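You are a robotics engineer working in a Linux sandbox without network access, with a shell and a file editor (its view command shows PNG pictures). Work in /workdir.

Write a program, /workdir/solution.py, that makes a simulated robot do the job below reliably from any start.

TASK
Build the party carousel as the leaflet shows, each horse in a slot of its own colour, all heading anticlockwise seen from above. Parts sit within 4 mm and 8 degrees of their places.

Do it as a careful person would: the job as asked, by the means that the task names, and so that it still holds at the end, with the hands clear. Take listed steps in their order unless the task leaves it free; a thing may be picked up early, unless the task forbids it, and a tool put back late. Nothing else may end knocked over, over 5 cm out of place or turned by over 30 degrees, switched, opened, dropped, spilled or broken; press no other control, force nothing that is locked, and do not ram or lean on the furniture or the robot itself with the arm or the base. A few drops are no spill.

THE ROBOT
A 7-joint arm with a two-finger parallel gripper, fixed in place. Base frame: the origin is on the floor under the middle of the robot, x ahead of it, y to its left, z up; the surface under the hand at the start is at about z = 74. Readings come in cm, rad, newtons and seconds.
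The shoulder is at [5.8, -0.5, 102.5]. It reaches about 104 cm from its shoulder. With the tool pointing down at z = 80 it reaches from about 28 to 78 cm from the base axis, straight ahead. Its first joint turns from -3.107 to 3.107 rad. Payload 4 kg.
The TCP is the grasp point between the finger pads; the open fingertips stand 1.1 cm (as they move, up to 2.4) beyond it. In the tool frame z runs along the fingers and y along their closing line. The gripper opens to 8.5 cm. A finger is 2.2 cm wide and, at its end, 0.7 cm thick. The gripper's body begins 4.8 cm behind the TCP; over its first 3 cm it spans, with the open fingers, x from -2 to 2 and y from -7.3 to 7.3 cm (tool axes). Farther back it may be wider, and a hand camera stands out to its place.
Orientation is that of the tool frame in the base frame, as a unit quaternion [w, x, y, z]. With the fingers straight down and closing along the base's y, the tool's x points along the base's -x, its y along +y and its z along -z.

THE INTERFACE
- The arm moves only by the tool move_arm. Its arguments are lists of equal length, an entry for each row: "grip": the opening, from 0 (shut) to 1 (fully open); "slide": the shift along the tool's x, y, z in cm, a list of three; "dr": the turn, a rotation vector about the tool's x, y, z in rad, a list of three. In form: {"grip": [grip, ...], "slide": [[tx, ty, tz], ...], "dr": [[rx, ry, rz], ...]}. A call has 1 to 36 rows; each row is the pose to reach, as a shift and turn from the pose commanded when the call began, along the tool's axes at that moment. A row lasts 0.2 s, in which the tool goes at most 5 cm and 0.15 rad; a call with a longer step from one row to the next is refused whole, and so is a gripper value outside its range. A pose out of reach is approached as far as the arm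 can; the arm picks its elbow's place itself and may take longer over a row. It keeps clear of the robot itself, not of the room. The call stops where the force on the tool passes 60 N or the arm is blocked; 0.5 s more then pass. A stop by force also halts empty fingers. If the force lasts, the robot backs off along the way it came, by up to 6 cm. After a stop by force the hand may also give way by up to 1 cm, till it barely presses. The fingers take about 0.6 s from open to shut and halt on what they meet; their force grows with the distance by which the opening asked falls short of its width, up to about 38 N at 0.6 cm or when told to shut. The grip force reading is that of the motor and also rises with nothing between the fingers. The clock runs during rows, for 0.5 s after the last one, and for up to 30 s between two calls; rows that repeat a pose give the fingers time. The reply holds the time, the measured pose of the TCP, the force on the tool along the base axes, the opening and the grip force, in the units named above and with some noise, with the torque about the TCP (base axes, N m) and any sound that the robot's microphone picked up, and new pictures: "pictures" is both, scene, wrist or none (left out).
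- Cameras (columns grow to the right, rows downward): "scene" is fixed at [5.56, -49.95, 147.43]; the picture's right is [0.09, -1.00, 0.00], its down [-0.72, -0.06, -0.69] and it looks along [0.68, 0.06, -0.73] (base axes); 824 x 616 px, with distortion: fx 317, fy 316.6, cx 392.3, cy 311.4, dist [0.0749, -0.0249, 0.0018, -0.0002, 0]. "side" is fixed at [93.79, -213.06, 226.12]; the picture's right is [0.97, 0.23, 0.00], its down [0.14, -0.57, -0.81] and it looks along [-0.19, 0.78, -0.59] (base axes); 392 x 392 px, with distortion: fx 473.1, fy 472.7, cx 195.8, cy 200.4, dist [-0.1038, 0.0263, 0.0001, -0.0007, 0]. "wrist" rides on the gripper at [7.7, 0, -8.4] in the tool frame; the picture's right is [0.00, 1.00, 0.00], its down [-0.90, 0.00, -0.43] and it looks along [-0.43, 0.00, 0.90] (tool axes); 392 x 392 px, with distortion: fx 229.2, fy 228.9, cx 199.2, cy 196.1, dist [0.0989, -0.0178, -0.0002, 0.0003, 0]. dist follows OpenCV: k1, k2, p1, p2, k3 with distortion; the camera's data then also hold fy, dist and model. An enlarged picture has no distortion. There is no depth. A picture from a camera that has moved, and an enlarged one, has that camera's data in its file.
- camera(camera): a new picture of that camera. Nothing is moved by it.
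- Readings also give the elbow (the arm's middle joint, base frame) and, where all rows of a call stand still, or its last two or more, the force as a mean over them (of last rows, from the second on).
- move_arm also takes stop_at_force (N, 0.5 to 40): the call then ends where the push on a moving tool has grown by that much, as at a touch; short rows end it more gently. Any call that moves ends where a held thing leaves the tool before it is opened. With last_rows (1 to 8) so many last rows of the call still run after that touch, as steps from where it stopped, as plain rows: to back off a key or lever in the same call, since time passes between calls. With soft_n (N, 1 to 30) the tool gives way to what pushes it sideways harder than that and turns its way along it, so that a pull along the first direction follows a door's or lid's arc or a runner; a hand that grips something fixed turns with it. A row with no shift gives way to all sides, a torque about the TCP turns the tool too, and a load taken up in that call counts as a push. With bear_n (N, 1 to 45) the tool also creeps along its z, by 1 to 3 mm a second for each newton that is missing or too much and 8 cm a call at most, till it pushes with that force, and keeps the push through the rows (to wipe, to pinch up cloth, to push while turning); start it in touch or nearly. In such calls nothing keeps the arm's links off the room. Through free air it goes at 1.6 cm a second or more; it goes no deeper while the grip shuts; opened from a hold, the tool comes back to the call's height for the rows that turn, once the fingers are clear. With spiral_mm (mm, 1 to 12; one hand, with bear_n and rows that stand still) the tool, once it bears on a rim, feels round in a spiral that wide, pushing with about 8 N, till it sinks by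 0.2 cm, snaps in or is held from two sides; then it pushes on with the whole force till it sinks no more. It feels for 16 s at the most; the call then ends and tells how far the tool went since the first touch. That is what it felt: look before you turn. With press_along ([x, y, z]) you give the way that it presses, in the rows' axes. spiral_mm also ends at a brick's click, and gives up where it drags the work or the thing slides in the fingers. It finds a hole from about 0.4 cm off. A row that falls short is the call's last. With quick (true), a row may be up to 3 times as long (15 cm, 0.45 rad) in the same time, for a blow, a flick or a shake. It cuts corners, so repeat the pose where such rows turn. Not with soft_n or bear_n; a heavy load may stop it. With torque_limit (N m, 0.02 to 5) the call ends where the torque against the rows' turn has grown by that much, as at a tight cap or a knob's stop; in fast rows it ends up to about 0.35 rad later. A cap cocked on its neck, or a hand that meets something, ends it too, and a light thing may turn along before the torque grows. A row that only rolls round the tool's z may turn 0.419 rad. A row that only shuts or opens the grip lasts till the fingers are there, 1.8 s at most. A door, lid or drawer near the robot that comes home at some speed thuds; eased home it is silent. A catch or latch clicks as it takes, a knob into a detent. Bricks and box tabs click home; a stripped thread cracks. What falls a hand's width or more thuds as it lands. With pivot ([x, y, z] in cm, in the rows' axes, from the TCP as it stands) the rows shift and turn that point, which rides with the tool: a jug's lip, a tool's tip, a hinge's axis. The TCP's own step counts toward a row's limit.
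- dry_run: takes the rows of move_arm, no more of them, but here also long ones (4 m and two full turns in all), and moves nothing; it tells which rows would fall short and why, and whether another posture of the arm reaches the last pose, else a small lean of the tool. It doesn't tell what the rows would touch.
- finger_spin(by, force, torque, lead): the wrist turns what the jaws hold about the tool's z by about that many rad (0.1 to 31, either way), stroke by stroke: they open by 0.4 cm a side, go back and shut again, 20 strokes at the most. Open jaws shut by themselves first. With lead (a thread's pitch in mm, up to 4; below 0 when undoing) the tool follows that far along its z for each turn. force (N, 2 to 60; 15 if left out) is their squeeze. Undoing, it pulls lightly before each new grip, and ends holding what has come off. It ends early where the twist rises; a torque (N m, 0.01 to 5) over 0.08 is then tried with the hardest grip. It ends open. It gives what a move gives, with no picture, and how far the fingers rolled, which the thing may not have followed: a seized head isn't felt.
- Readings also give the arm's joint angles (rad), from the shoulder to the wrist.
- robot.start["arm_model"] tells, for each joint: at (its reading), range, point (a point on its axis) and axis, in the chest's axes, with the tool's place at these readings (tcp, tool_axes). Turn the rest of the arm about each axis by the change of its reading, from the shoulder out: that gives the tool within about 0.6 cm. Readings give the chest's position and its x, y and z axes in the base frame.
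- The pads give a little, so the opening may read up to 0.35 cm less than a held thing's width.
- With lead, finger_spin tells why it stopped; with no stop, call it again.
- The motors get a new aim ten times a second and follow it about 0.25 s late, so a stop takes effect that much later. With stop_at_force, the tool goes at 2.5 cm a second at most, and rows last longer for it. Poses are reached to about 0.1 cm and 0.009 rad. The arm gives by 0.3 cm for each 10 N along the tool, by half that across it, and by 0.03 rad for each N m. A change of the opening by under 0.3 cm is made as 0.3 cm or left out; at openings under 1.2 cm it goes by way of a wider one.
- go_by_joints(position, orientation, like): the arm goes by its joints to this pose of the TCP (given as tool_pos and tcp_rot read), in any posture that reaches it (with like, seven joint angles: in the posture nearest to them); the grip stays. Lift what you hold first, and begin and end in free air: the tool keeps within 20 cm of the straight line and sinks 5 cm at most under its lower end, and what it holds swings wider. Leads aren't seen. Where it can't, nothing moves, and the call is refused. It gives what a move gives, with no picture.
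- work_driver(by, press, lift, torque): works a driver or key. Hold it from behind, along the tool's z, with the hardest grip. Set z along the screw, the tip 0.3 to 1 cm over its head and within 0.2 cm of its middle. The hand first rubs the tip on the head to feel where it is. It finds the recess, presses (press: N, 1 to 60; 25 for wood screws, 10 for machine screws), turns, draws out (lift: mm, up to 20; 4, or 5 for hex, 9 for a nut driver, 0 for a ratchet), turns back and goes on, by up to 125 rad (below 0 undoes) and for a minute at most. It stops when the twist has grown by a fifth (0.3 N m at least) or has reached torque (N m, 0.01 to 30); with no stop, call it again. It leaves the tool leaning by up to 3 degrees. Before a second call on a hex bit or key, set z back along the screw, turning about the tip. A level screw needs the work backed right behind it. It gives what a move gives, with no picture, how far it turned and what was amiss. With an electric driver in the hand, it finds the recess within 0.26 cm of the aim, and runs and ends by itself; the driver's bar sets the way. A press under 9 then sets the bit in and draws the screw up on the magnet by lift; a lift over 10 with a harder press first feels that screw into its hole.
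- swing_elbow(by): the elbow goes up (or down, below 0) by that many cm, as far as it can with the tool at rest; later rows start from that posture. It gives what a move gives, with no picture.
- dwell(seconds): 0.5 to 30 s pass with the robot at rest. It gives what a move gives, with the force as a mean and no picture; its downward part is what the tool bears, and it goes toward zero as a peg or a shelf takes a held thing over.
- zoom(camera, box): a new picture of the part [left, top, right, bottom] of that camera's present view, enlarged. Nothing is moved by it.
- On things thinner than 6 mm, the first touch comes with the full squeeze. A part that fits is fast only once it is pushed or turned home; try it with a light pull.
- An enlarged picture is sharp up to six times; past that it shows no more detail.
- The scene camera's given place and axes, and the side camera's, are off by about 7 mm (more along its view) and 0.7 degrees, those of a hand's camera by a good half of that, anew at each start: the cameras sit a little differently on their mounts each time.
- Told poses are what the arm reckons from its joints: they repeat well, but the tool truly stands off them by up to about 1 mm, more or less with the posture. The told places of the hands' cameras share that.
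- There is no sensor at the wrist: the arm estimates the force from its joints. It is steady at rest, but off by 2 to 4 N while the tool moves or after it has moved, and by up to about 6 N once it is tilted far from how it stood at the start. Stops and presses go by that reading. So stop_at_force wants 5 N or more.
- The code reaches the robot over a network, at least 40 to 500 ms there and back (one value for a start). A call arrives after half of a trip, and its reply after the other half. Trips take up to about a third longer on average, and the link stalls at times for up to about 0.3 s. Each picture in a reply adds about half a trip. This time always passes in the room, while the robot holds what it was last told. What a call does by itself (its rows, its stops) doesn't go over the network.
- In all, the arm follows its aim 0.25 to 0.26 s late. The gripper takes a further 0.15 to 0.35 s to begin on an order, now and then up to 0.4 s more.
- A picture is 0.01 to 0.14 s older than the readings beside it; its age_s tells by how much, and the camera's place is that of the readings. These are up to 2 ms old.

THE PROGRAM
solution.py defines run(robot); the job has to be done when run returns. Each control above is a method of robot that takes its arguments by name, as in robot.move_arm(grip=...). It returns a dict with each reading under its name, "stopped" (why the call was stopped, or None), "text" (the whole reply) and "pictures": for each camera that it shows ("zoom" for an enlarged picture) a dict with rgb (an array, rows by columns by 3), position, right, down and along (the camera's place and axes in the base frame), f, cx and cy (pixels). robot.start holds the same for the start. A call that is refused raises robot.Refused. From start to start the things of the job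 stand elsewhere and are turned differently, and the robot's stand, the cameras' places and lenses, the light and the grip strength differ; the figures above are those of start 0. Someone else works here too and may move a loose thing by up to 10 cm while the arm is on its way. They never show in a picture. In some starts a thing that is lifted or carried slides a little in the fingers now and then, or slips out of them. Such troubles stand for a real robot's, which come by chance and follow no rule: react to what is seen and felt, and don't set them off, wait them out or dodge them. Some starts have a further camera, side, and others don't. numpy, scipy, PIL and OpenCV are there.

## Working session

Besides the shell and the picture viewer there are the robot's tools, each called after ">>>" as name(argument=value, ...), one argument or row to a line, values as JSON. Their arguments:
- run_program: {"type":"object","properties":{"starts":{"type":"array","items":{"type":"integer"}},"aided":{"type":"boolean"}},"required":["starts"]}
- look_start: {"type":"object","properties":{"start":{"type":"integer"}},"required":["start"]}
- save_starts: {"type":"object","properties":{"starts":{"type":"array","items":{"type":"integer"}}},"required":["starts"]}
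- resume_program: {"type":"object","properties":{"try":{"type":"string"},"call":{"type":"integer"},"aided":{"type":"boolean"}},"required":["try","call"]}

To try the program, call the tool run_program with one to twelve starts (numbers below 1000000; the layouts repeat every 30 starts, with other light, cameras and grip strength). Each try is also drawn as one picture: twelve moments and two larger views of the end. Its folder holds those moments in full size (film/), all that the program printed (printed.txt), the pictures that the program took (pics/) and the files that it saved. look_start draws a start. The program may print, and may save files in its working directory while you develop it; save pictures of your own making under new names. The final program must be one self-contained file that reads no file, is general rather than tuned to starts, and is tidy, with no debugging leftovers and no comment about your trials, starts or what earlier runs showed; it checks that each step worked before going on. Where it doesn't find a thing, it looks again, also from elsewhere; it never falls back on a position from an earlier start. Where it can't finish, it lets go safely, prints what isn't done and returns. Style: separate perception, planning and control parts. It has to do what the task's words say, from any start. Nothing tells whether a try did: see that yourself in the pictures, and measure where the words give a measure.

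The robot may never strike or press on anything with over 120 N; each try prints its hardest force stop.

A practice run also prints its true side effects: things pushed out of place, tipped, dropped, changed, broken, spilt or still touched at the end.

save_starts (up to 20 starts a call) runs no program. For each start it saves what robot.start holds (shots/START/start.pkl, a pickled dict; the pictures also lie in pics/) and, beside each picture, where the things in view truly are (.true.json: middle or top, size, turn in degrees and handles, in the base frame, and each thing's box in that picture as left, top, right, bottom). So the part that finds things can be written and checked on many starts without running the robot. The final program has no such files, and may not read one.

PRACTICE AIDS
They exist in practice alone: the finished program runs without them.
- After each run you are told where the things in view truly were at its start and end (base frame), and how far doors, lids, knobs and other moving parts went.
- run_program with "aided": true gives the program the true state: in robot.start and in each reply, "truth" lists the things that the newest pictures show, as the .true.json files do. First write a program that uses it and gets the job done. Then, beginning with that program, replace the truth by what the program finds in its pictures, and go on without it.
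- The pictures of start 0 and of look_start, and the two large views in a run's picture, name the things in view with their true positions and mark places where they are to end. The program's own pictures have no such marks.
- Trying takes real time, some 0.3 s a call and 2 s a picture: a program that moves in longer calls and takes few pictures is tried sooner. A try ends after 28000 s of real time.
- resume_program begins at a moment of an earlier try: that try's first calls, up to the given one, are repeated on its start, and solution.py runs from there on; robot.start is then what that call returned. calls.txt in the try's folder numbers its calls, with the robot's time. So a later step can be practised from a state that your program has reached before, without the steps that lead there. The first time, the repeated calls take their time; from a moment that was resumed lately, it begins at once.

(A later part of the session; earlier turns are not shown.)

```bash
cd /workdir; cat dev/p0_head.py dev/p1_geometry.py dev/p2_shapes.py
```

```text
"""Builds the party carousel in the order of its leaflet.

Lengths are in cm, angles in rad, forces in N. A pose is a 4 x 4 matrix in the
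robot's base frame unless its name says otherwise. The file has five parts:
geometry, the shapes of the parts, perception, planning, control and the job.
"""
import contextlib
import functools
import itertools
from collections import namedtuple

import cv2
import numpy as np
from scipy.ndimage import gaussian_filter
from scipy.spatial import ConvexHull, cKDTree
from scipy.spatial.transform import Rotation


# =============================================================================
# Geometry
# =============================================================================

UP = np.array([0.0, 0.0, 1.0])


def turn(vector):
    """The rotation matrix of a rotation vector."""
    return cv2.Rodrigues(np.asarray(vector, float))[0]


def turn_vector(rotation):
    return Rotation.from_matrix(rotation).as_rotvec()


def frame(origin=(0, 0, 0), rotation=None, yaw=0.0):
    pose = np.eye(4)
    pose[:3, :3] = turn(UP * yaw) if rotation is None else rotation
    pose[:3, 3] = origin
    return pose


def inverse(pose):
    return np.linalg.inv(pose)


def apply(pose, points):
    return np.asarray(points, float) @ pose[:3, :3].T + pose[:3, 3]


def shifted(pose, shift):
    return frame(pose[:3, 3] + shift, pose[:3, :3])


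def nudged(pose, twist, about):
    """The pose turned by twist[3:] about a point and shifted by twist[:3]."""
    rotation = turn(twist[3:])
    return frame(about + twist[:3] - rotation @ about, rotation) @ pose


def unit(vector):
    vector = np.asarray(vector, float)
    return vector / np.maximum(np.linalg.norm(vector, axis=-1, keepdims=True), 1e-12)


def wrap(angle, period=2 * np.pi):
    return (angle + period / 2) % period - period / 2


def yaw_of(pose):
    return np.arctan2(pose[1, 0], pose[0, 0])


def lean_of(pose):
    """The angle between the pose's z axis and the vertical."""
    return np.arccos(np.clip(pose[2, 2], -1, 1))


def gap(first, second):
    """The distance and the angle between two poses."""
    return (np.linalg.norm(first[:3, 3] - second[:3, 3]),
            np.linalg.norm(turn_vector(first[:3, :3].T @ second[:3, :3])))


def close(first, second):
    distance, angle = gap(first, second)
    return distance < 1.5 and angle < 0.3


class Mesh:
    """Coloured triangles, with the edges that can show in a picture."""

    def __init__(self, *solids):
        triangles = np.concatenate([solid[0] for solid in solids])
        colours = np.concatenate([solid[1] for solid in solids])
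        normals = np.cross(triangles[:, 1] - triangles[:, 0], triangles[:, 2] - triangles[:, 0])
        solid = np.linalg.norm(normals, axis=1) > 1e-7
        self.triangles, self.colours, self.normals = triangles[solid], colours[solid], unit(normals[solid])
        corners = self.triangles.reshape(-1, 3)
        self.centre = (corners.min(0) + corners.max(0)) / 2
        self.radius = np.linalg.norm(corners - self.centre, axis=1).max()
        ids = np.unique(corners.round(5) + 0.0, axis=0, return_inverse=True)[1].reshape(-1, 3)
        users = {}
        for face, corner in itertools.product(range(len(ids)), range(3)):
            key = frozenset((ids[face, corner], ids[face, (corner + 1) % 3]))
            users.setdefault(key, []).append((face, corner))
        face, corner, other = np.array([(*used[0], used[-1][0]) for used in users.values()]).T
        self.edges = np.stack([self.triangles[face, corner], self.triangles[face, (corner + 1) % 3]], 1)
        self.sides = np.c_[face, other]
        self.sharp = ((face == other) | (self.colours[face] != self.colours[other])
                      | ((self.normals[face] * self.normals[other]).sum(1) < 0.85))

    def skin(self, spacing):
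        """Points all over the surface, about that far apart."""
        points = []
        for corners in self.triangles:
            apex, *foot = np.roll(corners, -np.linalg.norm(corners - np.roll(corners, 1, 0), axis=1).argmin() - 1, 0)
            for share in np.linspace(0, 1, int(np.linalg.norm(foot - apex, axis=1).max() / spacing) + 2):
                first, last = apex + share * (foot - apex)
                points.append(np.linspace(first, last, int(np.linalg.norm(last - first) / spacing) + 2))
        points = np.concatenate(points)
        return points[np.unique(np.rint(points / spacing * 1.6), axis=0, return_index=True)[1]]


def circle(radius, z, count=32):
    angles = np.arange(count) * 2 * np.pi / count
    return np.c_[radius * np.cos(angles), radius * np.sin(angles), np.full(count, float(z))]


def oblong(half_x, half_y, z, count=4):
    """A rectangle's rim: its corners, or as many points as a circle that it is joined to."""
    if count == 4:
        rim = np.array([[1, -1], [1, 1], [-1, 1], [-1, -1]], float)
    else:
        rim = circle(1, 0, count)[:, :2]
        rim /= np.abs(rim).max(1, keepdims=True)
    return np.c_[rim * [half_x, half_y], np.full(count, float(z))]


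def loft(rings, colour):
    """The skin over rings listed up the outside. colour is broadcast to (bands, points of a ring)."""
    low, high = np.array(rings[:-1]), np.array(rings[1:])
    low_next, high_next = np.roll(low, -1, 1), np.roll(high, -1, 1)
    triangles = np.concatenate([np.stack([low, low_next, high_next], 2), np.stack([low, high_next, high], 2)])
    return triangles.reshape(-1, 3, 3), np.tile(np.broadcast_to(colour, low.shape[:2]).ravel(), 2)


def lathe(profile, colour, count=32):
    return loft([circle(radius, z, count) for radius, z in profile], colour)


def stack(profile, colour):
    return loft([oblong(*section) for section in profile], colour)


def block(half_x, half_y, low, high, colour):
    return stack([(0, 0, low), (half_x, half_y, low), (half_x, half_y, high), (0, 0, high)], colour)


def plate(outline, half_thickness, colour):
    """An outline, anticlockwise in (x, z), given thickness along y."""
    outline = np.array(outline, float)
    left, ears = list(range(len(outline))), []
    while len(left) > 2:
        for k in range(len(left)):
            ear = [left[k - 2], left[k - 1], left[k]]
            (ax, az), (bx, bz) = outline[ear[1:]] - outline[ear[0]]
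            corners = outline[ear].astype(np.float32)
            if ax * bz > az * bx and all(cv2.pointPolygonTest(corners, outline[i].tolist(), False) < 0
                                         for i in left if i not in ear):
                break
        ears.append(ear)
        left.remove(ear[1])
    front, back = (np.insert(outline, 1, y, 1) for y in (-half_thickness, half_thickness))
    triangles = np.concatenate([front[ears], back[ears][:, ::-1], loft([back, front], colour)[0]])
    return triangles, np.full(len(triangles), colour)


def placed(solid, pose):
    return apply(pose, solid[0]), solid[1]



# =============================================================================
# Shapes: the parts, the fixtures and the hand
# =============================================================================

TABLE_TOP = 74.0
TABLE, CREAM, GOLD, WOOD, RED, PINK, GREEN, BLUE, DARK, MOTLEY, ANY = range(11)
QUARTER = np.pi / 2

# Where the fingers may take a part: its width there, the stretch of its axis, how much less this
# hold is liked and, where it has flats, their breadth and the directions of closing.
Hold = namedtuple("Hold", "width low high cost breadth closings", defaults=(0.0, 0.0, None))

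# Two spots by which a fallen part can be shifted: their distance, their middle and the line through them.
Pinch = namedtuple("Pinch", "width middle line")

# Where a part goes on another: its pose there, into how many equal turns a full one divides
# (0 where it is round) and how deep it goes in.
Seat = namedtuple("Seat", "pose turns depth")


class Kind:
    """A sort of thing. Its frame stands in the middle of its foot.

    turns: how often it looks the same in a full turn, 0 if always. core: the height and radius of
    a level disc inside it. grain: the size of its coarse features. lying: its other ways to rest.
    """

    def __init__(self, name, solids, turns, core, grain, holds=(), lying=(), pinches=()):
        self.name, self.mesh, self.turns = name, Mesh(*solids), turns
        self.core, self.grain, self.holds, self.pinches = core, grain, holds, pinches
        self.rests = [np.eye(4)]
        for rotation in lying:
            offset = rotation @ UP * core[0]
            self.rests.append(frame((-offset[0], -offset[1], -(self.skin @ rotation[2]).min()), rotation))

    def skin(self):
        return self.mesh.skin(max(0.3, self.grain / 2))


def on_side(roll=0.0, droop=0.0):
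    """A thing laid down with its top toward x, rolled about its own axis."""
    return turn([0, QUARTER + droop, 0]) @ turn(UP * roll)


def round_pinches(width, *heights):
    return [Pinch(width, UP * z, line) for z in heights for line in circle(1, 0, 24)[:12]]


def stripes(count):
    return np.where(np.arange(4 * count) // 4 % 2, CREAM, RED)


def socket(outer, inner, low, high, colour):
    (outer_x, outer_y), (inner_x, inner_y) = outer, inner
    return stack([(outer_x, outer_y, low), (outer_x, outer_y, high), (inner_x + 0.115, inner_y + 0.115, high),
                  (inner_x, inner_y, high - 0.2), (inner_x, inner_y, low)], colour)


SLOTS = [Seat(frame(yaw=k * np.pi / 3) @ frame((7.4, 0, 1.8), yaw=QUARTER), 1, 1.2) for k in range(6)]
SLOT_COLOURS = [PINK, BLUE, GREEN] * 2
RINGS = [Seat(frame(yaw=(k + 0.5) * QUARTER) @ frame((6.4, 0, 0.5)), 0, 0.7) for k in range(4)]
STALLS = [Seat(frame((x, y, 1.0)), 2, 1.4) for x in (-9, 0, 9) for y in (-3.2, 3.2)]
COLUMN_SEAT = Seat(frame((0, 0, 1.9)), 4, 1.6)
DECK_SEAT = Seat(frame((0, 0, 9.95)), 4, 4.05)
POST_SEAT = Seat(frame((0, 0, 11.85)), 4, 2.15)
CANOPY_SEAT = Seat(frame((0, 0, 4.25)), 0, 1.5)
FLAG_SEAT = Seat(frame((0, 0, 3.2)), 0, 1.2)

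BASE = Kind("base", [
    lathe([(10.52, 1.0), (10.52, 1.2), (10.5, 1.57), (10.33, 1.8), (0, 1.8)], [[GOLD]] + 3 * [[CREAM]], 96),
    socket((1.84, 1.84), (1.04, 1.04), 1.8, 3.5, GOLD),
    *[placed(socket((1.243, 0.835), (0.74, 0.335), 0, 1.19, colour), slot.pose)
      for slot, colour in zip(SLOTS, SLOT_COLOURS)]], 2, (1.7, 9.5), 0.7)

DECK = Kind("deck", [
    loft([circle(0, 0, 96), circle(9.85, 0, 96), circle(9.85, 0.5, 96), circle(9.72, 0.5, 96), circle(2, 0.5, 96),
          circle(2, 1.9, 96), oblong(1.04, 1.04, 1.9, 96), oblong(1.04, 1.04, 0, 96)],
         [[CREAM], [GOLD], [GOLD], [CREAM], [GOLD], [GOLD], [GOLD]]),
    *[placed(lathe([(2.1, 0), (2.1, 0.7), (1.88, 0.7), (1.785, 0.54), (1.785, 0)], GOLD), ring.pose)
      for ring in RINGS]], 4, (0.4, 9.0), 0.5, [Hold(4.0, 0.7, 1.9)])

COLUMN = Kind("column", [
    block(1, 1, 0, 1.6, WOOD), lathe([(0, 1.6), (1.8, 1.6), (1.8, 9.95), (0, 9.95)], stripes(8)),
    stack([(1, 1, 9.95), (1, 1, 13.62), (0.8, 0.8, 14), (0, 0, 14)], WOOD)], 4, (6, 1.2), 0.4,
    [Hold(2.0, 10.6, 13.6, 0, 2.0, (0, QUARTER, np.pi, -QUARTER)), Hold(3.6, 6.2, 9.9, 0.4), Hold(3.6, 1.9, 6.2, 1.0)],
    [on_side(k * QUARTER / 3) for k in range(3)], round_pinches(3.6, 3, 6, 9))

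HORSE_OUTLINE = [
    (-2.95, 4.18), (-2.45, 3.86), (-2.32, 4.86), (-2.14, 4.98), (-2.13, 4.45), (-1.74, 3.85), (-1.75, 2.84),
    (-1.27, 2.84), (-1.13, 3.67), (-0.78, 4.02), (0.86, 4.02), (0.85, 2.92), (1.33, 2.93), (1.56, 4.02),
    (2.26, 3.97), (2.44, 3.34), (2.86, 3.45), (2.75, 4.43), (1.83, 4.76), (2.12, 5.99), (2.71, 5.74), (2.96, 6.06),
    (2.35, 6.9), (1.95, 7.21), (1.72, 7.62), (1.36, 6.8), (0.57, 5.65), (-0.82, 5.65), (-2.35, 5.72), (-2.85, 5.2)]

HORSE_PINCHES = [
    *[Pinch(width, (x, 0, z), (1, 0, 0)) for width, x, z in ((1.4, 0, 0.8), (5.8, -0.05, 4), (0.74, 0, 8.4))],
    *[Pinch(width, (x, 0, z), UP) for width, x, z in ((2.87, -1.6, 4.27), (4.7, 1.5, 5.27))],
    *[Pinch(0.6, (x, 0, z), (0, 1, 0)) for x, z in ((0, 0.8), (0, 8.4), (-2.3, 5.1), (2, 6.5), (2, 4.2), (0, 4.5))]]

HORSES = {colour: Kind(name + " horse", [
    plate(HORSE_OUTLINE, 0.3, colour), block(0.7, 0.3, 0, 1.78, GOLD), block(0.37, 0.3, 1.78, 4.03, GOLD),
    block(0.37, 0.3, 5.66, 9.22, GOLD), placed(block(0.72, 0.32, 4.83, 5.67, CREAM), frame((-0.14, 0, 0)))],
    1, (4.6, 0), 0.3, [Hold(0.74, 7.85, 9.2, 0, 0.6, (0, np.pi)), Hold(0.6, 7.3, 9.2, 0.8, 0.7, (QUARTER, -QUARTER))],
    [on_side(QUARTER), on_side(-QUARTER)], HORSE_PINCHES)
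    for colour, name in ((PINK, "pink"), (BLUE, "blue"), (GREEN, "green"))}

JAR = Kind("jar", [
    lathe([(0, 0), (1.56, 0), (1.69, 0.13), (1.69, 3.26), (1.7, 4.07), (1.55, 4.17), (0, 4.2)],
          3 * [[MOTLEY]] + 3 * [[GOLD]])], 0, (2.1, 1.1), 0.4, [Hold(3.39, 1.3, 4.1)], [on_side()],
    [*round_pinches(3.39, 1, 2.1, 3.2), Pinch(4.2, UP * 2.1, UP)])

POST = Kind("post", [
    lathe([(0, 0), (1.8, 0), (1.8, 5.4), (1.71, 5.5), (0.6, 5.5), (0.6, 6.68), (0.45, 6.9), (0, 6.9)],
          4 * [[GOLD]] + 3 * [[WOOD]])], 0, (2.8, 1.2), 0.4, [Hold(3.6, 2.2, 5.4)], [on_side()],
    [*round_pinches(3.6, 1, 2.8, 4.5), Pinch(6.9, UP * 3.45, UP)])

CANOPY = Kind("canopy", [
    lathe([(0, 0), (6.9, 0), (6.9, 0.58), (1.6, 2.93)], stripes(16), 64),
    lathe([(1.6, 2.93), (1.6, 4.39), (0.78, 4.39), (0.635, 4.17), (0.635, 3), (0, 3)], GOLD, 64)],
    8, (0.5, 6.0), 0.5, [Hold(3.2, 3.1, 4.39)])

FLAG = Kind("flag", [
    lathe([(0, 0), (0.48, 0), (0.58, 0.2), (0.58, 1.19), (0.9, 1.19), (0.9, 2.6), (0.25, 2.6), (0.25, 6), (0, 6)], GOLD),
    plate([(0.2, 4.3), (2.71, 5.1), (0.2, 5.9)], 0.105, GOLD)], 1, (1.9, 0.3), 0.3, [Hold(1.8, 1.42, 2.6)],
    [on_side(roll) for roll in (1.3, -1.3)], [*round_pinches(1.8, 1.9), Pinch(6.0, UP * 3, UP)])

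RACK = Kind("rack", [block(13, 5.5, 0, 1, WOOD), *[
    placed(socket((1.17, 0.76), (0.76, 0.34), 0, 1.4, WOOD), stall.pose) for stall in STALLS]], 2, (0.9, 4.5), 0.9)

HOLDER = Kind("holder", [
    block(6.47, 2.97, 0, 0.78, WOOD), placed(socket((1.6, 1.6), (1.06, 1.06), 0.78, 2.2, WOOD), frame((-3.5, 0, 0))),
    placed(lathe([(1.2, 0.78), (1.2, 2), (0.72, 2), (0.72, 0.78)], WOOD), frame((3.5, 0, 0)))], 1, (0.7, 2.3), 0.5)

LEAFLET = Kind("leaflet", [
    plate([(-7.4, 0), (11.9, 0), (11.9, 0.2), (-7, 0.2), (7.7, 27.8), (7.5, 27.8)], 21.1, CREAM)], 1, (14, 0), 2.0)

# The leaflet's steps: a part, what it goes on and where.
STEPS = [(COLUMN, BASE, COLUMN_SEAT),
         *[(HORSES[colour], BASE, slot) for slot, colour in zip(SLOTS, SLOT_COLOURS)],
         (DECK, COLUMN, DECK_SEAT),
         *[(JAR, DECK, ring) for ring in RINGS[::2] + RINGS[1::2]],
         (POST, COLUMN, POST_SEAT), (CANOPY, POST, CANOPY_SEAT), (FLAG, CANOPY, FLAG_SEAT)]

WIDEST = 8.5


def fingertip(opening):
    """How far the fingertips stand beyond the TCP."""
    return np.sqrt(5.68 ** 2 - (opening / 2 - 0.54) ** 2) - 3.2


def beads(start, end, radius):
    """A rod as a string of balls, each a row of x, y, z and radius."""
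    count = int(np.linalg.norm(np.subtract(end, start)) / max(radius, 0.4)) + 2
    return np.c_[np.linspace(start, end, count), np.full(count, radius)]


def moved_beads(pose, balls):
    return np.c_[apply(pose, balls[:, :3]), balls[:, 3]]


@functools.cache
def hand_beads(opening):
    """The fingers, the gripper's body, the camera and the wrist, in the tool frame."""
    tip, pad = fingertip(opening), opening / 2
    knuckle = np.interp(opening, [0, 4, WIDEST], [5.5, 6.1, 6.3]), np.interp(opening, [0, WIDEST], [-6.3, -8.7])
    rods = [((-1.05, pad + y, tip - 0.05), (1.05, pad + y, tip - 0.05), 0.05) for y in (0.05, 0.65)]
    rods += [((x, pad + 0.36, tip - 0.36), (x, pad + 0.36, tip - 3.7), 0.36) for x in (-0.75, 0, 0.75)]
    for side in (-1, 1):
        rods += [((0.55 * side, pad + 0.65, tip - 1.6), (0.55 * side, pad + 0.9, tip - 3.5), 0.6),
                 ((0.6 * side, pad + 1.0, tip - 3.5), (0.6 * side, pad + 2.4, tip - 5.1), 0.8),
                 ((0.6 * side, pad + 2.5, tip - 5.1), (0.6 * side, *knuckle), 0.9),
                 ((1.2 * side, pad + 0.8, tip - 4.5), (1.2 * side, 1.3, -7.7), 0.8)]
    rods += [((0, *knuckle), (0, 1.5, -8.3), 1.4), ((0, 2.2, -8.4), (0, 0, -8.4), 2.1),
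             ((5, 2.5, -16), (5, 0, -16), 2.8)]
    half = np.concatenate([beads(*rod) for rod in rods])
    middle = [beads((0, 0, -12), (0, 0, -31), 4.6), beads((4, 0, -12), (8.4, 0, -10.4), 2.0),
              beads((-4.2, 0, -10), (-4.2, 0, -12), 2.5)]
    return np.concatenate([half, half * [1, -1, 1, 1], *middle])
```

```bash
cd /workdir; cat dev/p3_camera.py
```

```text
# =============================================================================
# Perception: cameras, colours and the fitting of shapes to pictures
# =============================================================================

# For each colour: its hue, the spread of that hue and the range of its saturation.
HUES = {TABLE: (216, 24, 0.18, 0.60), BLUE: (215, 16, 0.44, 1.5), GOLD: (44, 8, 0.30, 1.5),
        WOOD: (29, 7, 0.25, 0.80), RED: (354, 10, 0.50, 1.5), PINK: (332, 12, 0.19, 0.66),
        GREEN: (130, 28, 0.20, 1.5)}

# How a camera may render cream: as most do, warmer or cooler.
CASTS = [(1.08, 1.0, 0.88), (1.23, 1.0, 0.79), (0.96, 1.0, 0.98)]


def likeness(rgb, white):
    """How much each pixel looks like each colour, from 0 to 1, along a new last axis."""
    balanced = (rgb / np.array(white, np.float32)).astype(np.float32).reshape(-1, 1, 3)
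    hue, saturation, value = cv2.cvtColor(balanced, cv2.COLOR_RGB2HSV).reshape(-1, 3).T

    def rise(x, at, width):
        return np.clip((x - at) / width + 0.5, 0, 1)

    like = np.zeros((len(hue), ANY + 1), np.float32)
    lit = rise(value, 22, 20)
    for colour, (middle, spread, least, most) in HUES.items():
        like[:, colour] = (np.exp(-0.5 * (wrap(hue - middle, 360) / spread) ** 2) * lit
                           * rise(saturation, least, 0.14) * rise(-saturation, -most, 0.14))
    glaring = rise(rgb.reshape(-1, 3).min(1), 205, 30)
    like[:, TABLE] *= 1 - glaring
    like[:, CREAM] = np.maximum(rise(-saturation, -0.2, 0.16) * rise(value, 55, 40), glaring)
    like[:, DARK] = rise(-value, -60, 40) * rise(-saturation, -0.4, 0.3)
    like[:, MOTLEY] = 1 - like[:, TABLE]
    like[:, ANY] = 1
    return like.reshape(*rgb.shape[:-1], -1)


class Mount:
    """By how much a camera truly sits off its told place, in its own axes, and how it renders cream."""

    def __init__(self, spread):
        self.twist = np.zeros(6)
        self.spread = np.array(spread, float)
        self.white = CASTS[0]

    def balance(self, views, base_pose):
        """Takes the camera's colour cast from the base's top and from the table round it."""
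        tints = []
        for ring, own in ((circle(4.5, 1.8), (1, 1, 1)), (circle(13, 0), (0.8, 1, 1.29))):
            points, samples = apply(base_pose, ring), []
            for view in views:
                pixels = view.project(points)
                samples += list(view.rgb[view.index(pixels[view.shows(pixels) & ~view.blocked(points)])])
            if len(samples) > 12:
                tints.append(np.median([rgb / max(rgb[1], 1) for rgb in samples], axis=0) / own)
        if tints:
            self.white = tuple(np.clip(np.mean(tints, axis=0), (0.88, 1, 0.68), (1.36, 1, 1.08)))


class View:
    """A picture with the camera that took it and the robot's links, as balls, at that moment."""

    def __init__(self, picture, mount, links=np.zeros((0, 4))):
        self.rgb = np.asarray(picture["rgb"], np.float32)
        self.size = np.array(self.rgb.shape[1::-1])
        axes = np.array([picture["right"], picture["down"], picture["along"]], float).T
        self.told = frame(picture["position"], Rotation.from_matrix(axes).as_matrix())
        self.focal = np.array([picture["f"], picture.get("fy", picture["f"])], float)
        self.middle = np.array([picture["cx"], picture["cy"]], float) - 0.5
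        self.distortion = np.array(picture.get("dist", np.zeros(5)), float)
        self.mount = mount
        self.links = links[np.linalg.norm(links[:, :3] - self.told[:3, 3], axis=1) > links[:, 3] + 2]
        self._colours = {}

    @property
    def pose(self):
        return self.told @ frame(self.mount.twist[:3], turn(self.mount.twist[3:]))

    @property
    def colours(self):
        white = self.mount.white
        if white not in self._colours:
            self._colours = {white: likeness(cv2.GaussianBlur(self.rgb, (0, 0), 0.6), white)}
        return self._colours[white]

    def loosen(self, spread):
        """Gives the view a mount of its own, so that a fit may shift its camera by about that much. Gives the mount."""
        white, self.told = self.mount.white, self.pose
        self.mount = Mount([spread] * 3 + [1e-4] * 3)
        self.mount.white = white
        return self.mount

    def project(self, points):
        """The pixels of points; far outside the picture for those that the lens can't show."""
        local = apply(inverse(self.pose), points)
        flat = local[..., :2] / np.maximum(local[..., 2:], 1e-3)
        x, y = np.moveaxis(np.clip(flat, -3, 3), -1, 0)
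        k1, k2, p1, p2, k3 = self.distortion
        r2 = x * x + y * y
        radial = np.where(r2 < 3.2, 1 + r2 * (k1 + r2 * (k2 + r2 * k3)), 9)
        bent = np.stack([x * radial + 2 * p1 * x * y + p2 * (r2 + 2 * x * x),
                         y * radial + 2 * p2 * x * y + p1 * (r2 + 2 * y * y)], -1)
        return bent * self.focal + self.middle

    def shows(self, pixels, border=2):
        return ((pixels >= border) & (pixels <= self.size - 1 - border)).all(-1)

    def on_level(self, pixels, z):
        """Where the pixels' rays meet the level z."""
        flat = ((np.asarray(pixels, float) - self.middle) / self.focal).reshape(-1, 1, 2)
        flat = cv2.undistortPoints(flat, np.eye(3), self.distortion).reshape(-1, 2)
        pose = self.pose
        rays = np.c_[flat, np.ones(len(flat))] @ pose[:3, :3].T
        return pose[:3, 3] + rays * ((z - pose[2, 3]) / np.minimum(rays[:, 2], -1e-3))[:, None]

    def blocked(self, points):
        """Which points lie behind the robot's own links."""
        eye = self.pose[:3, 3]
        rays, balls = (points - eye).astype(np.float32), (self.links[:, :3] - eye).astype(np.float32)
        along = unit(rays).astype(np.float32) @ balls.T
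        grazing = np.sqrt((balls ** 2).sum(1) - self.links[:, 3] ** 2).astype(np.float32)
        return ((along > grazing) & (along < np.linalg.norm(rays, axis=1, keepdims=True))).any(1)

    def pixel_size(self, points):
        return np.linalg.norm(points - self.told[:3, 3], axis=-1) / self.focal[0]

    def index(self, pixels):
        """The rows and columns nearest to pixels."""
        return tuple(np.clip(np.rint(pixels[..., k]), 0, self.size[k] - 1).astype(int) for k in (1, 0))


def cast(eye, points, bodies):
    """For rays from the eye through the points: the share of the way to the first hit, and its colour."""
    rays = (points - eye).astype(np.float32)
    directions = unit(rays)
    nearness, colours = np.zeros(len(rays)), np.full(len(rays), ANY)
    for mesh, pose in bodies:
        centre = apply(pose, mesh.centre) - eye
        reach = np.linalg.norm(centre)
        near = np.arange(len(rays))
        if reach > mesh.radius:
            near = near[directions @ centre > np.sqrt(reach ** 2 - mesh.radius ** 2)]
        if not len(near):
            continue
        corners = apply(pose, mesh.triangles) - eye
        duals = np.cross(np.roll(corners, -1, 1), np.roll(corners, -2, 1))
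        volume = (duals[:, 0] * corners[:, 0]).sum(1)
        facing = volume < -1e-9
        if not facing.any():
            continue
        duals = (duals[facing] / volume[facing, None, None]).astype(np.float32)
        a, b, c = (rays[near] @ duals[:, k].T for k in range(3))
        hits = np.where(np.minimum(np.minimum(a, b), c) >= -1e-5, a + b + c, 0)
        first = hits.argmax(1)
        hit = hits[np.arange(len(near)), first]
        nearer = hit > nearness[near]
        nearness[near[nearer]] = hit[nearer]
        colours[near[nearer]] = mesh.colours[facing][first[nearer]]
    return 1 / np.maximum(nearness, 1e-9), colours


Outline = namedtuple("Outline", "points across left right")


def outline(view, mesh, pose, others, count=300, apart=0.0):
    """Points on a body's edges that the view shows, in the body's frame, with the colours on their sides.

    across leads from each point to where its right colour lies, at least `apart` off.
    """
    eye = view.pose[:3, 3]
    local_eye = apply(inverse(pose), eye)
    facing = ((local_eye - mesh.triangles[:, 0]) * mesh.normals).sum(1)[mesh.sides] > 0
    edges = mesh.edges[(mesh.sharp & facing.any(1)) | (facing[:, 0] != facing[:, 1])]
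    ends = view.project(apply(pose, edges))
    edges = edges[(ends.max(1) > 0).all(1) & (ends.min(1) < view.size).all(1)]
    lengths = np.linalg.norm(np.diff(unit(edges - local_eye), axis=1)[:, 0], axis=1)
    total = np.cumsum(np.r_[0, lengths])
    count = int(min(count, total[-1] * view.focal[0] / 2))
    at = (np.arange(count) + 0.5) / max(count, 1) * total[-1]
    index = np.searchsorted(total, at) - 1
    start, along = edges[index, 0], edges[index, 1] - edges[index, 0]
    points = start + along * ((at - total[index]) / lengths[index])[:, None]
    world = apply(pose, points)
    across = unit(np.cross(along, points - local_eye)) * np.maximum(1.8 * view.pixel_size(world), apart)[:, None]
    probes = np.concatenate([world, apply(pose, points - across), apply(pose, points + across)])
    share, colours = cast(eye, probes, [(mesh, pose), *others])
    share, (_, left, right) = share.reshape(3, -1), colours.reshape(3, -1)
    seen = ((1 - share[0]) * np.linalg.norm(world - eye, axis=1) < 0.05) & view.shows(view.project(world))
    seen[seen] = ~view.blocked(probes.reshape(3, -1, 3)[:, seen].reshape(-1, 3)).reshape(3, -1).any(0)
    return Outline(points[seen], across[seen], left[seen], right[seen])


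def side_likeness(like, own, opposite):
    """How well colours suit a side; where the side's colour is unknown, it has to differ from the opposite one."""
    rows = np.arange(len(own))
    return np.where((own == ANY)[:, None], 1 - like[rows, :, opposite], like[rows, :, own])


Matches = namedtuple("Matches", "points pixels normals weights colours")


def match_edges(view, line, pose, reach):
    """Seeks each outline point's edge in the picture, up to `reach` cm across it."""
    world = apply(pose, line.points)
    pixels = view.project(world)
    ahead = view.project(apply(pose, line.points + line.across)) - pixels
    along = np.cross(line.across @ pose[:3, :3].T, unit(world - view.pose[:3, 3]))
    normals = unit((view.project(world + along) - pixels) @ [[0, 1], [-1, 0]])
    normals *= np.sign((normals * ahead).sum(1, keepdims=True))
    span = max(reach / np.median(view.pixel_size(world)), 2.5)
    step = max(1.0, span / 14)
    offsets = np.arange(-np.ceil(span / step) - 3, np.ceil(span / step) + 4) * step
    spots = (pixels[:, None] + normals[:, None] * offsets[:, None]).astype(np.float32)
    image = cv2.GaussianBlur(view.rgb, (0, 0), 0.6 * step)
    profile = cv2.remap(image, spots, None, cv2.INTER_LINEAR, borderMode=cv2.BORDER_REPLICATE)
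    like = likeness(profile, view.mount.white)
    left = side_likeness(like, line.left, line.right)
    right = side_likeness(like, line.right, line.left)
    suits = np.maximum(left[:, :-6], left[:, 1:-5]) * np.maximum(right[:, 5:-1], right[:, 6:])
    slope = np.linalg.norm(profile[:, 2:] - profile[:, :-2], axis=2)[:, 1:-1]
    before, here, after = slope[:, :-2], slope[:, 1:-1], slope[:, 2:]
    peak = (here >= before) & (here > after) & (here > 7)
    score = peak * here / (here + 25) * (0.08 + suits) * np.exp(-0.5 * (offsets[3:-3] / span) ** 2)
    rows, best = np.arange(len(pixels)), score.argmax(1)
    before, here, after = before[rows, best], here[rows, best], after[rows, best]
    offset = offsets[3:-3][best] + step * 0.5 * (after - before) / np.maximum(2 * here - before - after, 1e-6)
    weights = score[rows, best] * np.where(line.left != line.right, 1, 0.4)
    return Matches(line.points, pixels + normals * offset[:, None], normals, weights, np.c_[line.left, line.right])


def misfit(view, matches, pose):
    return ((view.project(apply(pose, matches.points)) - matches.pixels) * matches.normals).sum(1)


def spreads(shift=(0, 0, 0), tilt=0.0, spin=0.0):
    """Twists, one a row, by which a pose may be off: shifts along x, y, z, tilts and a spin about z."""
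    twists = np.diag([*shift, tilt, tilt, spin]).astype(float)
    return twists[twists.any(1)]


class Guess:
    """A body's pose as it is being fitted. It may move along `freedoms`, each row a likely amount."""

    def __init__(self, mesh, pose, freedoms, about=None):
        self.mesh, self.start, self.freedoms = mesh, pose, np.reshape(freedoms, (-1, 6))
        self.about = apply(pose, mesh.centre) if about is None else about
        self.amounts = np.zeros(len(self.freedoms))
        self.agreement, self.count = 0.0, 0

    @property
    def pose(self):
        return nudged(self.start, self.amounts @ self.freedoms, self.about)

    def judge(self, findings):
        """Notes how many edge points were sought and, colour by colour alike, what share was found."""
        found, colours = [np.zeros(0, bool)], [np.zeros((0, 2), int)]
        for view, matches, size in findings:
            telling = matches.colours[:, 0] != matches.colours[:, 1]
            close = np.abs(misfit(view, matches, self.pose)) < max(1.0, 0.05 / size)
            found.append((close & (matches.weights > 0.15))[telling])
            colours.append(matches.colours[telling])
        found, colours = np.concatenate(found), np.concatenate(colours)
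        groups = [found[(colours == colour).any(1)] for colour in np.unique(self.mesh.colours)]
        weights = np.array([min(len(group), 20) for group in groups])
        self.count = len(found)
        shares = [group.mean() if len(group) else 0 for group in groups]
        self.agreement = weights @ shares / max(weights.sum(), 12)


def fit(views, guesses, others, reaches=(0.5, 0.25, 0.1, 0.04), mounts=(), count=300):
    """Moves the guesses, and the given camera mounts, till their edges lie on those of the pictures."""
    unknowns = [(guess.amounts, np.ones(len(guess.amounts))) for guess in guesses]
    unknowns += [(mount.twist, mount.spread) for mount in mounts]
    bounds = np.cumsum([0] + [len(values) for values, _ in unknowns])
    pairs = []
    for reach in reaches:
        pairs = []
        for view, (k, guess) in itertools.product(views, enumerate(guesses)):
            rest = others + [(other.mesh, other.pose) for other in guesses if other is not guess]
            line = outline(view, guess.mesh, guess.pose, rest, count)
            if len(line.points) >= 6:
                size = np.median(view.pixel_size(apply(guess.pose, line.points)))
                moving = [k] + [len(guesses) + m for m, mount in enumerate(mounts) if mount is view.mount]
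                pairs.append((view, guess, match_edges(view, line, guess.pose, reach), size, moving))
        for share in (0.8, 0.4, 0.25):
            normal = np.eye(bounds[-1])
            pull = -np.concatenate([values / scale for values, scale in unknowns])
            for view, guess, matches, size, moving in pairs:
                errors = misfit(view, matches, guess.pose)
                jacobian = np.zeros((len(errors), bounds[-1]))
                for k in moving:
                    values, scale = unknowns[k]
                    for i in range(len(values)):
                        values[i] += 1e-3 * scale[i]
                        jacobian[:, bounds[k] + i] = (misfit(view, matches, guess.pose) - errors) * 1e3
                        values[i] -= 1e-3 * scale[i]
                width = max(share * reach / size, 0.7)
                weights = matches.weights / (1 + (errors / width) ** 2) ** 2 / (1 + (0.03 / size) ** 2)
                normal += jacobian.T @ (jacobian * weights[:, None])
                pull -= jacobian.T @ (errors * weights)
            step = np.linalg.solve(normal, pull)
            for k, (values, scale) in enumerate(unknowns):
                values += step[bounds[k]:bounds[k + 1]] * scale
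    for guess in guesses:
        guess.judge([(view, matches, size) for view, owner, matches, size, _ in pairs if owner is guess])
```

```bash
cd /workdir; cat dev/p4_finding.py
```

```text
# =============================================================================
# Perception: finding things and keeping track of them
# =============================================================================

class Thing:
    """Something on the table. One that sits in a seat has a support and moves along with it.

    clarity and extent: how well, and with how many edge points, it has shown in the scene camera
    where it stands now. shunned: the tool poses at which it could not be taken there. handled:
    whether the fingers have been at it, so that it may have come to rest anyhow.
    """

    def __init__(self, kind, pose, support=None, handled=False):
        self.kind, self.pose, self.support, self.handled = kind, pose, support, handled
        self.clarity, self.extent, self.shunned = 0.0, 0, []

    @property
    def root(self):
        return self.support.root if self.support else self

    @property
    def body(self):
        return self.kind.mesh, self.pose

    @property
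    def middle(self):
        return apply(self.pose, self.kind.mesh.centre)

    @property
    def skin(self):
        return apply(self.pose, self.kind.skin)


def best_views(views, point, count):
    """The views that show a point, the finest first."""
    showing = [view for view in views if view.shows(view.project(point), 8) and not view.blocked(point[None])[0]]
    return sorted(showing, key=lambda view: view.pixel_size(point))[:count]


def unexplained(view, things):
    """Which pixels show neither a known thing nor the dark of the robot."""
    mask = (view.colours[..., DARK] < 0.5).astype(np.uint8)
    for thing in things:
        pixels = view.project(apply(thing.pose, thing.kind.skin[::3]))
        pixels = pixels[view.shows(pixels, -60)]
        if len(pixels):
            cv2.fillConvexPoly(mask, cv2.convexHull(np.rint(pixels).astype(np.int32)), 0)
    return mask


def colour_share(views, masks, spots, offsets, colours):
    """For each spot: how much the points at these offsets from it have one of the colours, within the masks."""
    total, count = np.zeros(len(spots)), np.zeros(len(spots))
    for view, mask in zip(views, masks):
        pixels = view.project(spots[:, None] + offsets)
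        seen = view.shows(pixels) * mask[view.index(pixels)]
        total = total + (view.colours[view.index(pixels)][..., colours].max(-1) * seen).sum(1)
        count = count + seen.sum(1)
    return total / np.maximum(count + 0.1 * len(offsets), len(offsets))


def outline_score(views, kind, pose, shifts, others):
    """For each shift of a pose: how well the colours beside its edges suit the pictures."""
    total, count = np.zeros(len(shifts)), 0
    for view in views:
        line = outline(view, kind.mesh, pose, others, 110, kind.grain)
        points, across, left, right = (values[line.left != line.right] for values in line)
        suits = 1
        for side, own, opposite in ((-1, left, right), (1, right, left)):
            index = view.index(view.project(apply(pose, points + side * across) + shifts[:, None]))
            suits = suits * np.where(own == ANY, 1 - view.colours[(*index, opposite)], view.colours[(*index, own)])
        total, count = total + suits.sum(1), count + len(points)
    return total / max(count, 25)


def grid(low, high, step):
    """Spots on the table's level, in rows and columns."""
    x, y = np.meshgrid(np.arange(low[0], high[0], step), np.arange(low[1], high[1], step))
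    return np.stack([x, y, np.full_like(x, TABLE_TOP)], -1)


def beyond(hull, points):
    """How far points lie outside a convex outline on the table; below zero inside."""
    return (points[:, :2] @ hull.equations[:, :2].T + hull.equations[:, 2]).max(1)


def likely_poses(views, kind, rest, spots, things, most):
    """Poses at some of the spots at which a thing of this kind may rest, each with its score."""
    upright = lean_of(rest) < 0.1
    core = apply(rest, UP * kind.core[0])
    colours = np.unique(kind.mesh.colours)
    masks = [unexplained(view, things) for view in views]
    spots = spots[colour_share(views, masks, spots, core[None], colours) > 0.4]
    probes = np.r_[core + circle(kind.core[1], 0, 8) * (1 if upright else 0.5), [0.5 * core, core]]
    spots = spots[colour_share(views, masks, spots, probes, colours) > 0.55]
    sweep = np.linalg.norm(apply(rest, kind.skin)[:, :2], axis=1).max()
    promise = (sum(np.sqrt(colour_share(views, masks, spots, probes, [colour])) for colour in colours)
               + colour_share(views, masks, spots, circle(sweep + 1.5, 0, 12), [TABLE]))
    turns = kind.turns if upright else 1
    yaws = np.arange(0, 2 * np.pi / turns, 1.5 * kind.grain / sweep) if turns else [0.0]
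    others, found = [thing.body for thing in things], []
    while len(spots) and len(found) < most:
        spot = spots[promise.argmax()]
        near = np.linalg.norm(spots - spot, axis=1) < 5 * kind.grain + 2
        chosen = best_views(views, spot + core, 3)
        poses = [frame(spot, yaw=yaw) @ rest for yaw in yaws]
        if kind is LEAFLET:    # it faces the work
            poses = [pose for pose in poses if pose[:3, 0] @ (spot - things[0].middle) >= 0]
        scores = np.array([outline_score(chosen, kind, pose, spots[near] - spot, others) for pose in poses])
        best, shift = np.unravel_index(scores.argmax(), scores.shape)
        found.append((scores.max(), shifted(poses[best], spots[near][shift] - spot)))
        spots, promise = spots[~near], promise[~near]
    return found


def refined(views, kind, pose, others, shift, spin, mounts=()):
    """Fits a thing that rests at about this pose, give or take the shift and the spin.

    It takes more than one view to tell how high and how slanted a thing lies.
    """
    if lean_of(pose) < 0.1:
        freedoms = spreads((shift, shift, 0.01), 0.02 * (kind in HORSES.values()), spin * (kind.turns > 0))
        guess = Guess(kind.mesh, pose, freedoms, pose[:3, 3])
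    elif len(views) > 1:
        guess = Guess(kind.mesh, pose, spreads((shift, shift, 0.15), 0.15, spin))
    else:
        rolling = [[0, 0, 0, *0.15 * pose[:3, 2]]] * (kind is COLUMN)
        guess = Guess(kind.mesh, pose, [*spreads((shift, shift, 0), 0, spin), *rolling])
    fit(views, [guess], others, np.geomspace(1.5 * shift, 0.05, 3 + int(shift > 0.3) + int(shift > 0.9)), mounts)
    return guess


def settled(kind, pose):
    """A fitted pose, made exact if the thing seems simply to stand or lie on the table."""
    up = pose[2, :3]
    levels = [rest[2, :3] for rest in kind.rests] if kind.turns == 1 else [UP, unit(up * [1, 1, 0])]
    level = max(levels, key=lambda level: level @ up)
    flat = nudged(pose, np.r_[0, 0, 0, np.cross(pose[:3, :3] @ level, UP)], apply(pose, UP * kind.core[0]))
    height = apply(flat, kind.skin)[:, 2].min() - TABLE_TOP
    return shifted(flat, -UP * height) if level @ up > np.cos(0.11) and -0.6 < height < 0.3 else pose


def seated_guess(thing, slack=1.0):
    """A guess for a thing that stands level but may have been nudged."""
    spin = 0.03 * slack if thing.kind.turns else 0.0
    return Guess(thing.kind.mesh, thing.pose, spreads((0.2 * slack, 0.2 * slack, 0.03), 0.0, spin), thing.pose[:3, 3])


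def held_guess(kind, pose, tool, rolls):
    """A guess for a part between the pads. rolls: whether they hold it by a round stretch."""
    x, y, z = tool[:3, :3].T
    swings = [0.025 * y, 0.01 * np.cross(y, pose[:3, 2])]
    if kind.turns:
        swings.append((0.08 if rolls else 0.01) * pose[:3, 2])
    freedoms = [[*shift, 0, 0, 0] for shift in (0.1 * x, 0.04 * y, 0.1 * z)] + [[0, 0, 0, *swing] for swing in swings]
    return Guess(kind.mesh, pose, freedoms, tool[:3, 3] + z)


def slipped_pose(views, kind, pose, tool, most, swings, others):
    """Where a held part is, given that it may have slid down between the pads by up to `most`, or swung there."""
    closing, leads = tool[:3, 1], []
    down = unit(closing * closing[2] - UP)
    for swing, slide in itertools.product(swings, np.arange(-0.25, max(most, 0.1), 0.25)):
        start = nudged(pose, np.r_[down * slide, closing * swing], apply(tool, UP))
        if len(views) > 1:
            guess, reaches = held_guess(kind, start, tool, False), (0.35, 0.2, 0.08)
        else:
            guess, reaches = Guess(kind.mesh, start, [[*down * 0.1, 0, 0, 0], [*closing * 0.03, 0, 0, 0]]), (0.12, 0.08)
        fit(views, [guess], others, reaches, count=200)
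        leads.append((guess.agreement - 0.03 * abs(slide) - 0.04 * (slide != 0), guess.pose))
    return max(leads, key=lambda lead: lead[0])[1]


def hole_turn(view, pose):
    """By how much the square hole under the post is turned from the pose, and how plainly it shows."""
    def brightness(radii):
        points = apply(pose, np.stack([circle(radius, 0, 72) for radius in radii]))
        pixels = view.project(points).astype(np.float32)
        return cv2.remap(view.rgb.sum(2), pixels, None, cv2.INTER_LINEAR).mean(0)

    corners, face = brightness(np.linspace(1.12, 1.38, 6)), brightness(np.linspace(1.53, 1.67, 3))
    difference = np.abs(corners / max(np.median(face), 1) - 1)
    wave = (difference * np.exp(4j * np.arange(72) * np.pi / 36)).mean()
    return np.angle(-wave) / 4, abs(wave) / max(difference.std(), 1e-6)


LARGE_THINGS = {DECK: 1, RACK: 1, CANOPY: 1, HOLDER: 1}
SMALL_PARTS = {COLUMN: 1, POST: 1, JAR: 4, FLAG: 1}
STOCK = {BASE: 1, LEAFLET: 1, **LARGE_THINGS, **SMALL_PARTS, **{horse: 2 for horse in HORSES.values()}}


class Tabletop:
    """All that is known to stand on the table."""

    def __init__(self):
        self.things, self.lost = [], []
        self.edge = None

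    def trace_edge(self, views):
        """Widens the table's known outline by the largest stretch of its colour in the views."""
        spots = grid((-40, -125), (130, 125), 1.0)
        masks = [unexplained(view, []) for view in views]
        share = colour_share(views, masks, spots.reshape(-1, 3), np.zeros((1, 3)), [TABLE]).reshape(spots.shape[:2])
        bare = cv2.morphologyEx((share > 0.55).astype(np.uint8), cv2.MORPH_OPEN, np.ones((3, 3), np.uint8))
        count, labels = cv2.connectedComponents(cv2.dilate(bare, np.ones((9, 9), np.uint8)))
        points = [thing.skin[::20, :2] for thing in self.things]
        if count > 1:
            points.append(spots[(labels == np.bincount(labels[bare > 0]).argmax()) & (bare > 0)][:, :2])
        if self.edge is not None:
            points.append(self.edge.points[self.edge.vertices])
        self.edge = ConvexHull(np.concatenate(points))

    def spots(self, step, margin):
        """Spots all over the table; while its outline is unknown, all over the arm's easy reach."""
        if self.edge is None:
            spots = grid((-10, -80), (80, 80), step).reshape(-1, 3)
            return spots[np.abs(np.linalg.norm(spots[:, :2], axis=1) - 52) < 28]
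        spots = grid(self.edge.min_bound, self.edge.max_bound, step).reshape(-1, 3)
        return spots[beyond(self.edge, spots) < -margin]

    def of_kind(self, kind):
        return [thing for thing in self.things if thing.kind is kind]

    def lacking(self, kinds=STOCK):
        """The kinds of which something is unaccounted for, other than by having fallen from the hand."""
        known = [thing.kind for thing in self.things] + [thing.kind for thing in self.lost if thing.handled]
        return [kind for kind in kinds if known.count(kind) < STOCK[kind]]

    def borne_by(self, support):
        """A thing and all that rests on it."""
        return [support] + [above for thing in self.things if thing.support is support
                            for above in self.borne_by(thing)]

    def bodies(self, without=()):
        return [thing.body for thing in self.things if thing not in without]

    def whole(self, root):
        """A thing together with all that rests on it, as one thing."""
        members = self.borne_by(root)
        if len(members) == 1:
            return root
        solids = [placed((member.kind.mesh.triangles, member.kind.mesh.colours), inverse(root.pose) @ member.pose)
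                  for member in members]
        return Thing(Kind(root.kind.name, solids, 1, root.kind.core, root.kind.grain), root.pose)

    def relocate(self, thing, pose):
        change = pose @ inverse(thing.pose)
        for member in self.borne_by(thing):
            member.pose = change @ member.pose

    def forget(self, thing):
        gone = self.borne_by(thing)
        self.things = [other for other in self.things if other not in gone]
        self.lost += gone[::-1]

    def possible(self, kind, pose):
        """Whether a thing would have room of its own at a pose."""
        return not self.things or self.contact(kind, pose) < 0.25

    def contact(self, kind, pose):
        """What share of its surface a thing at that pose would have in common with those that are known."""
        skin = cKDTree(np.concatenate([thing.skin for thing in self.things]))
        return (skin.query(apply(pose, kind.skin[::7]), distance_upper_bound=1)[0] < 0.3).mean()

    def sightings(self, views, kind, rests, count, margin=1.5):
        """Fitted guesses at where some things of a kind may be."""
        spots = self.spots(max(kind.grain, 0.45), margin)
        leads = [lead for rest in rests for lead in likely_poses(views, kind, rest, spots, self.things, count + 8)]
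        leads = [pose for score, pose in sorted(leads, key=lambda lead: -lead[0]) if score > 0.22]
        shifts = [kind.grain, kind.grain / 2] if kind is LEAFLET else [kind.grain]
        return [refined(best_views(views, apply(pose, kind.mesh.centre), 5), kind, pose, self.bodies(), shift, 0.2)
                for pose in leads[:count + 2] for shift in shifts]

    def seek(self, views, kinds, sure, lying=False):
        """Adds the lacking things of these kinds that the views show, the plainest first."""
        found = [(guess, kind) for kind in self.lacking(kinds)
                 for guess in self.sightings(views, kind, kind.rests if lying else kind.rests[:1],
                                             STOCK[kind] - len(self.of_kind(kind)))]
        for guess, kind in sorted(found, key=lambda pair: -pair[0].agreement):
            if guess.agreement > sure and self.lacking([kind]) and self.possible(kind, guess.pose):
                self.things.append(Thing(kind, settled(kind, guess.pose)))

    def begin_with_base(self, views):
        """Starts afresh with the base, whatever the colour cast of the view that shows it. Gives the base, or None."""
        self.things, self.lost = [], []
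        for white, view in itertools.product(CASTS, views):
            view.mount.white = white
            self.seek([view], [BASE], 0.3)
            if self.things:
                return self.things[0]
        return None

    def seek_in_stalls(self, views, rack):
        """Adds the lacking horses that stand in the rack."""
        found = []
        for stall in STALLS:
            place = rack.pose @ stall.pose
            options = [(kind, place @ frame(yaw=yaw)) for kind in self.lacking(HORSES.values()) for yaw in (0, np.pi)]
            if options and all(gap(thing.pose, place)[0] > 1 for thing in self.things):
                chosen = best_views(views, place[:3, 3] + UP * 3, 5)
                kind, pose = max(options, key=lambda one: outline_score(chosen, *one, np.zeros((1, 3)), self.bodies()))
                found.append((refined(chosen, kind, pose, self.bodies(), 0.15, 0.05).agreement, kind, pose))
        for agreement, kind, pose in sorted(found, key=lambda one: -one[0]):
            if agreement > 0.17 and self.lacking([kind]):
                self.things.append(Thing(kind, pose, rack))

    def take_stock(self, views):
        """Adds whatever is lacking and shows in the views."""
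        self.seek(views, LARGE_THINGS, 0.45)
        self.seek(views, [LEAFLET], 0.3)
        for rack in self.of_kind(RACK):
            self.seek_in_stalls(views, rack)
        self.seek(views, SMALL_PARTS, 0.65)
        self.seek(views, [*SMALL_PARTS, *HORSES.values()], 0.5, lying=True)
```

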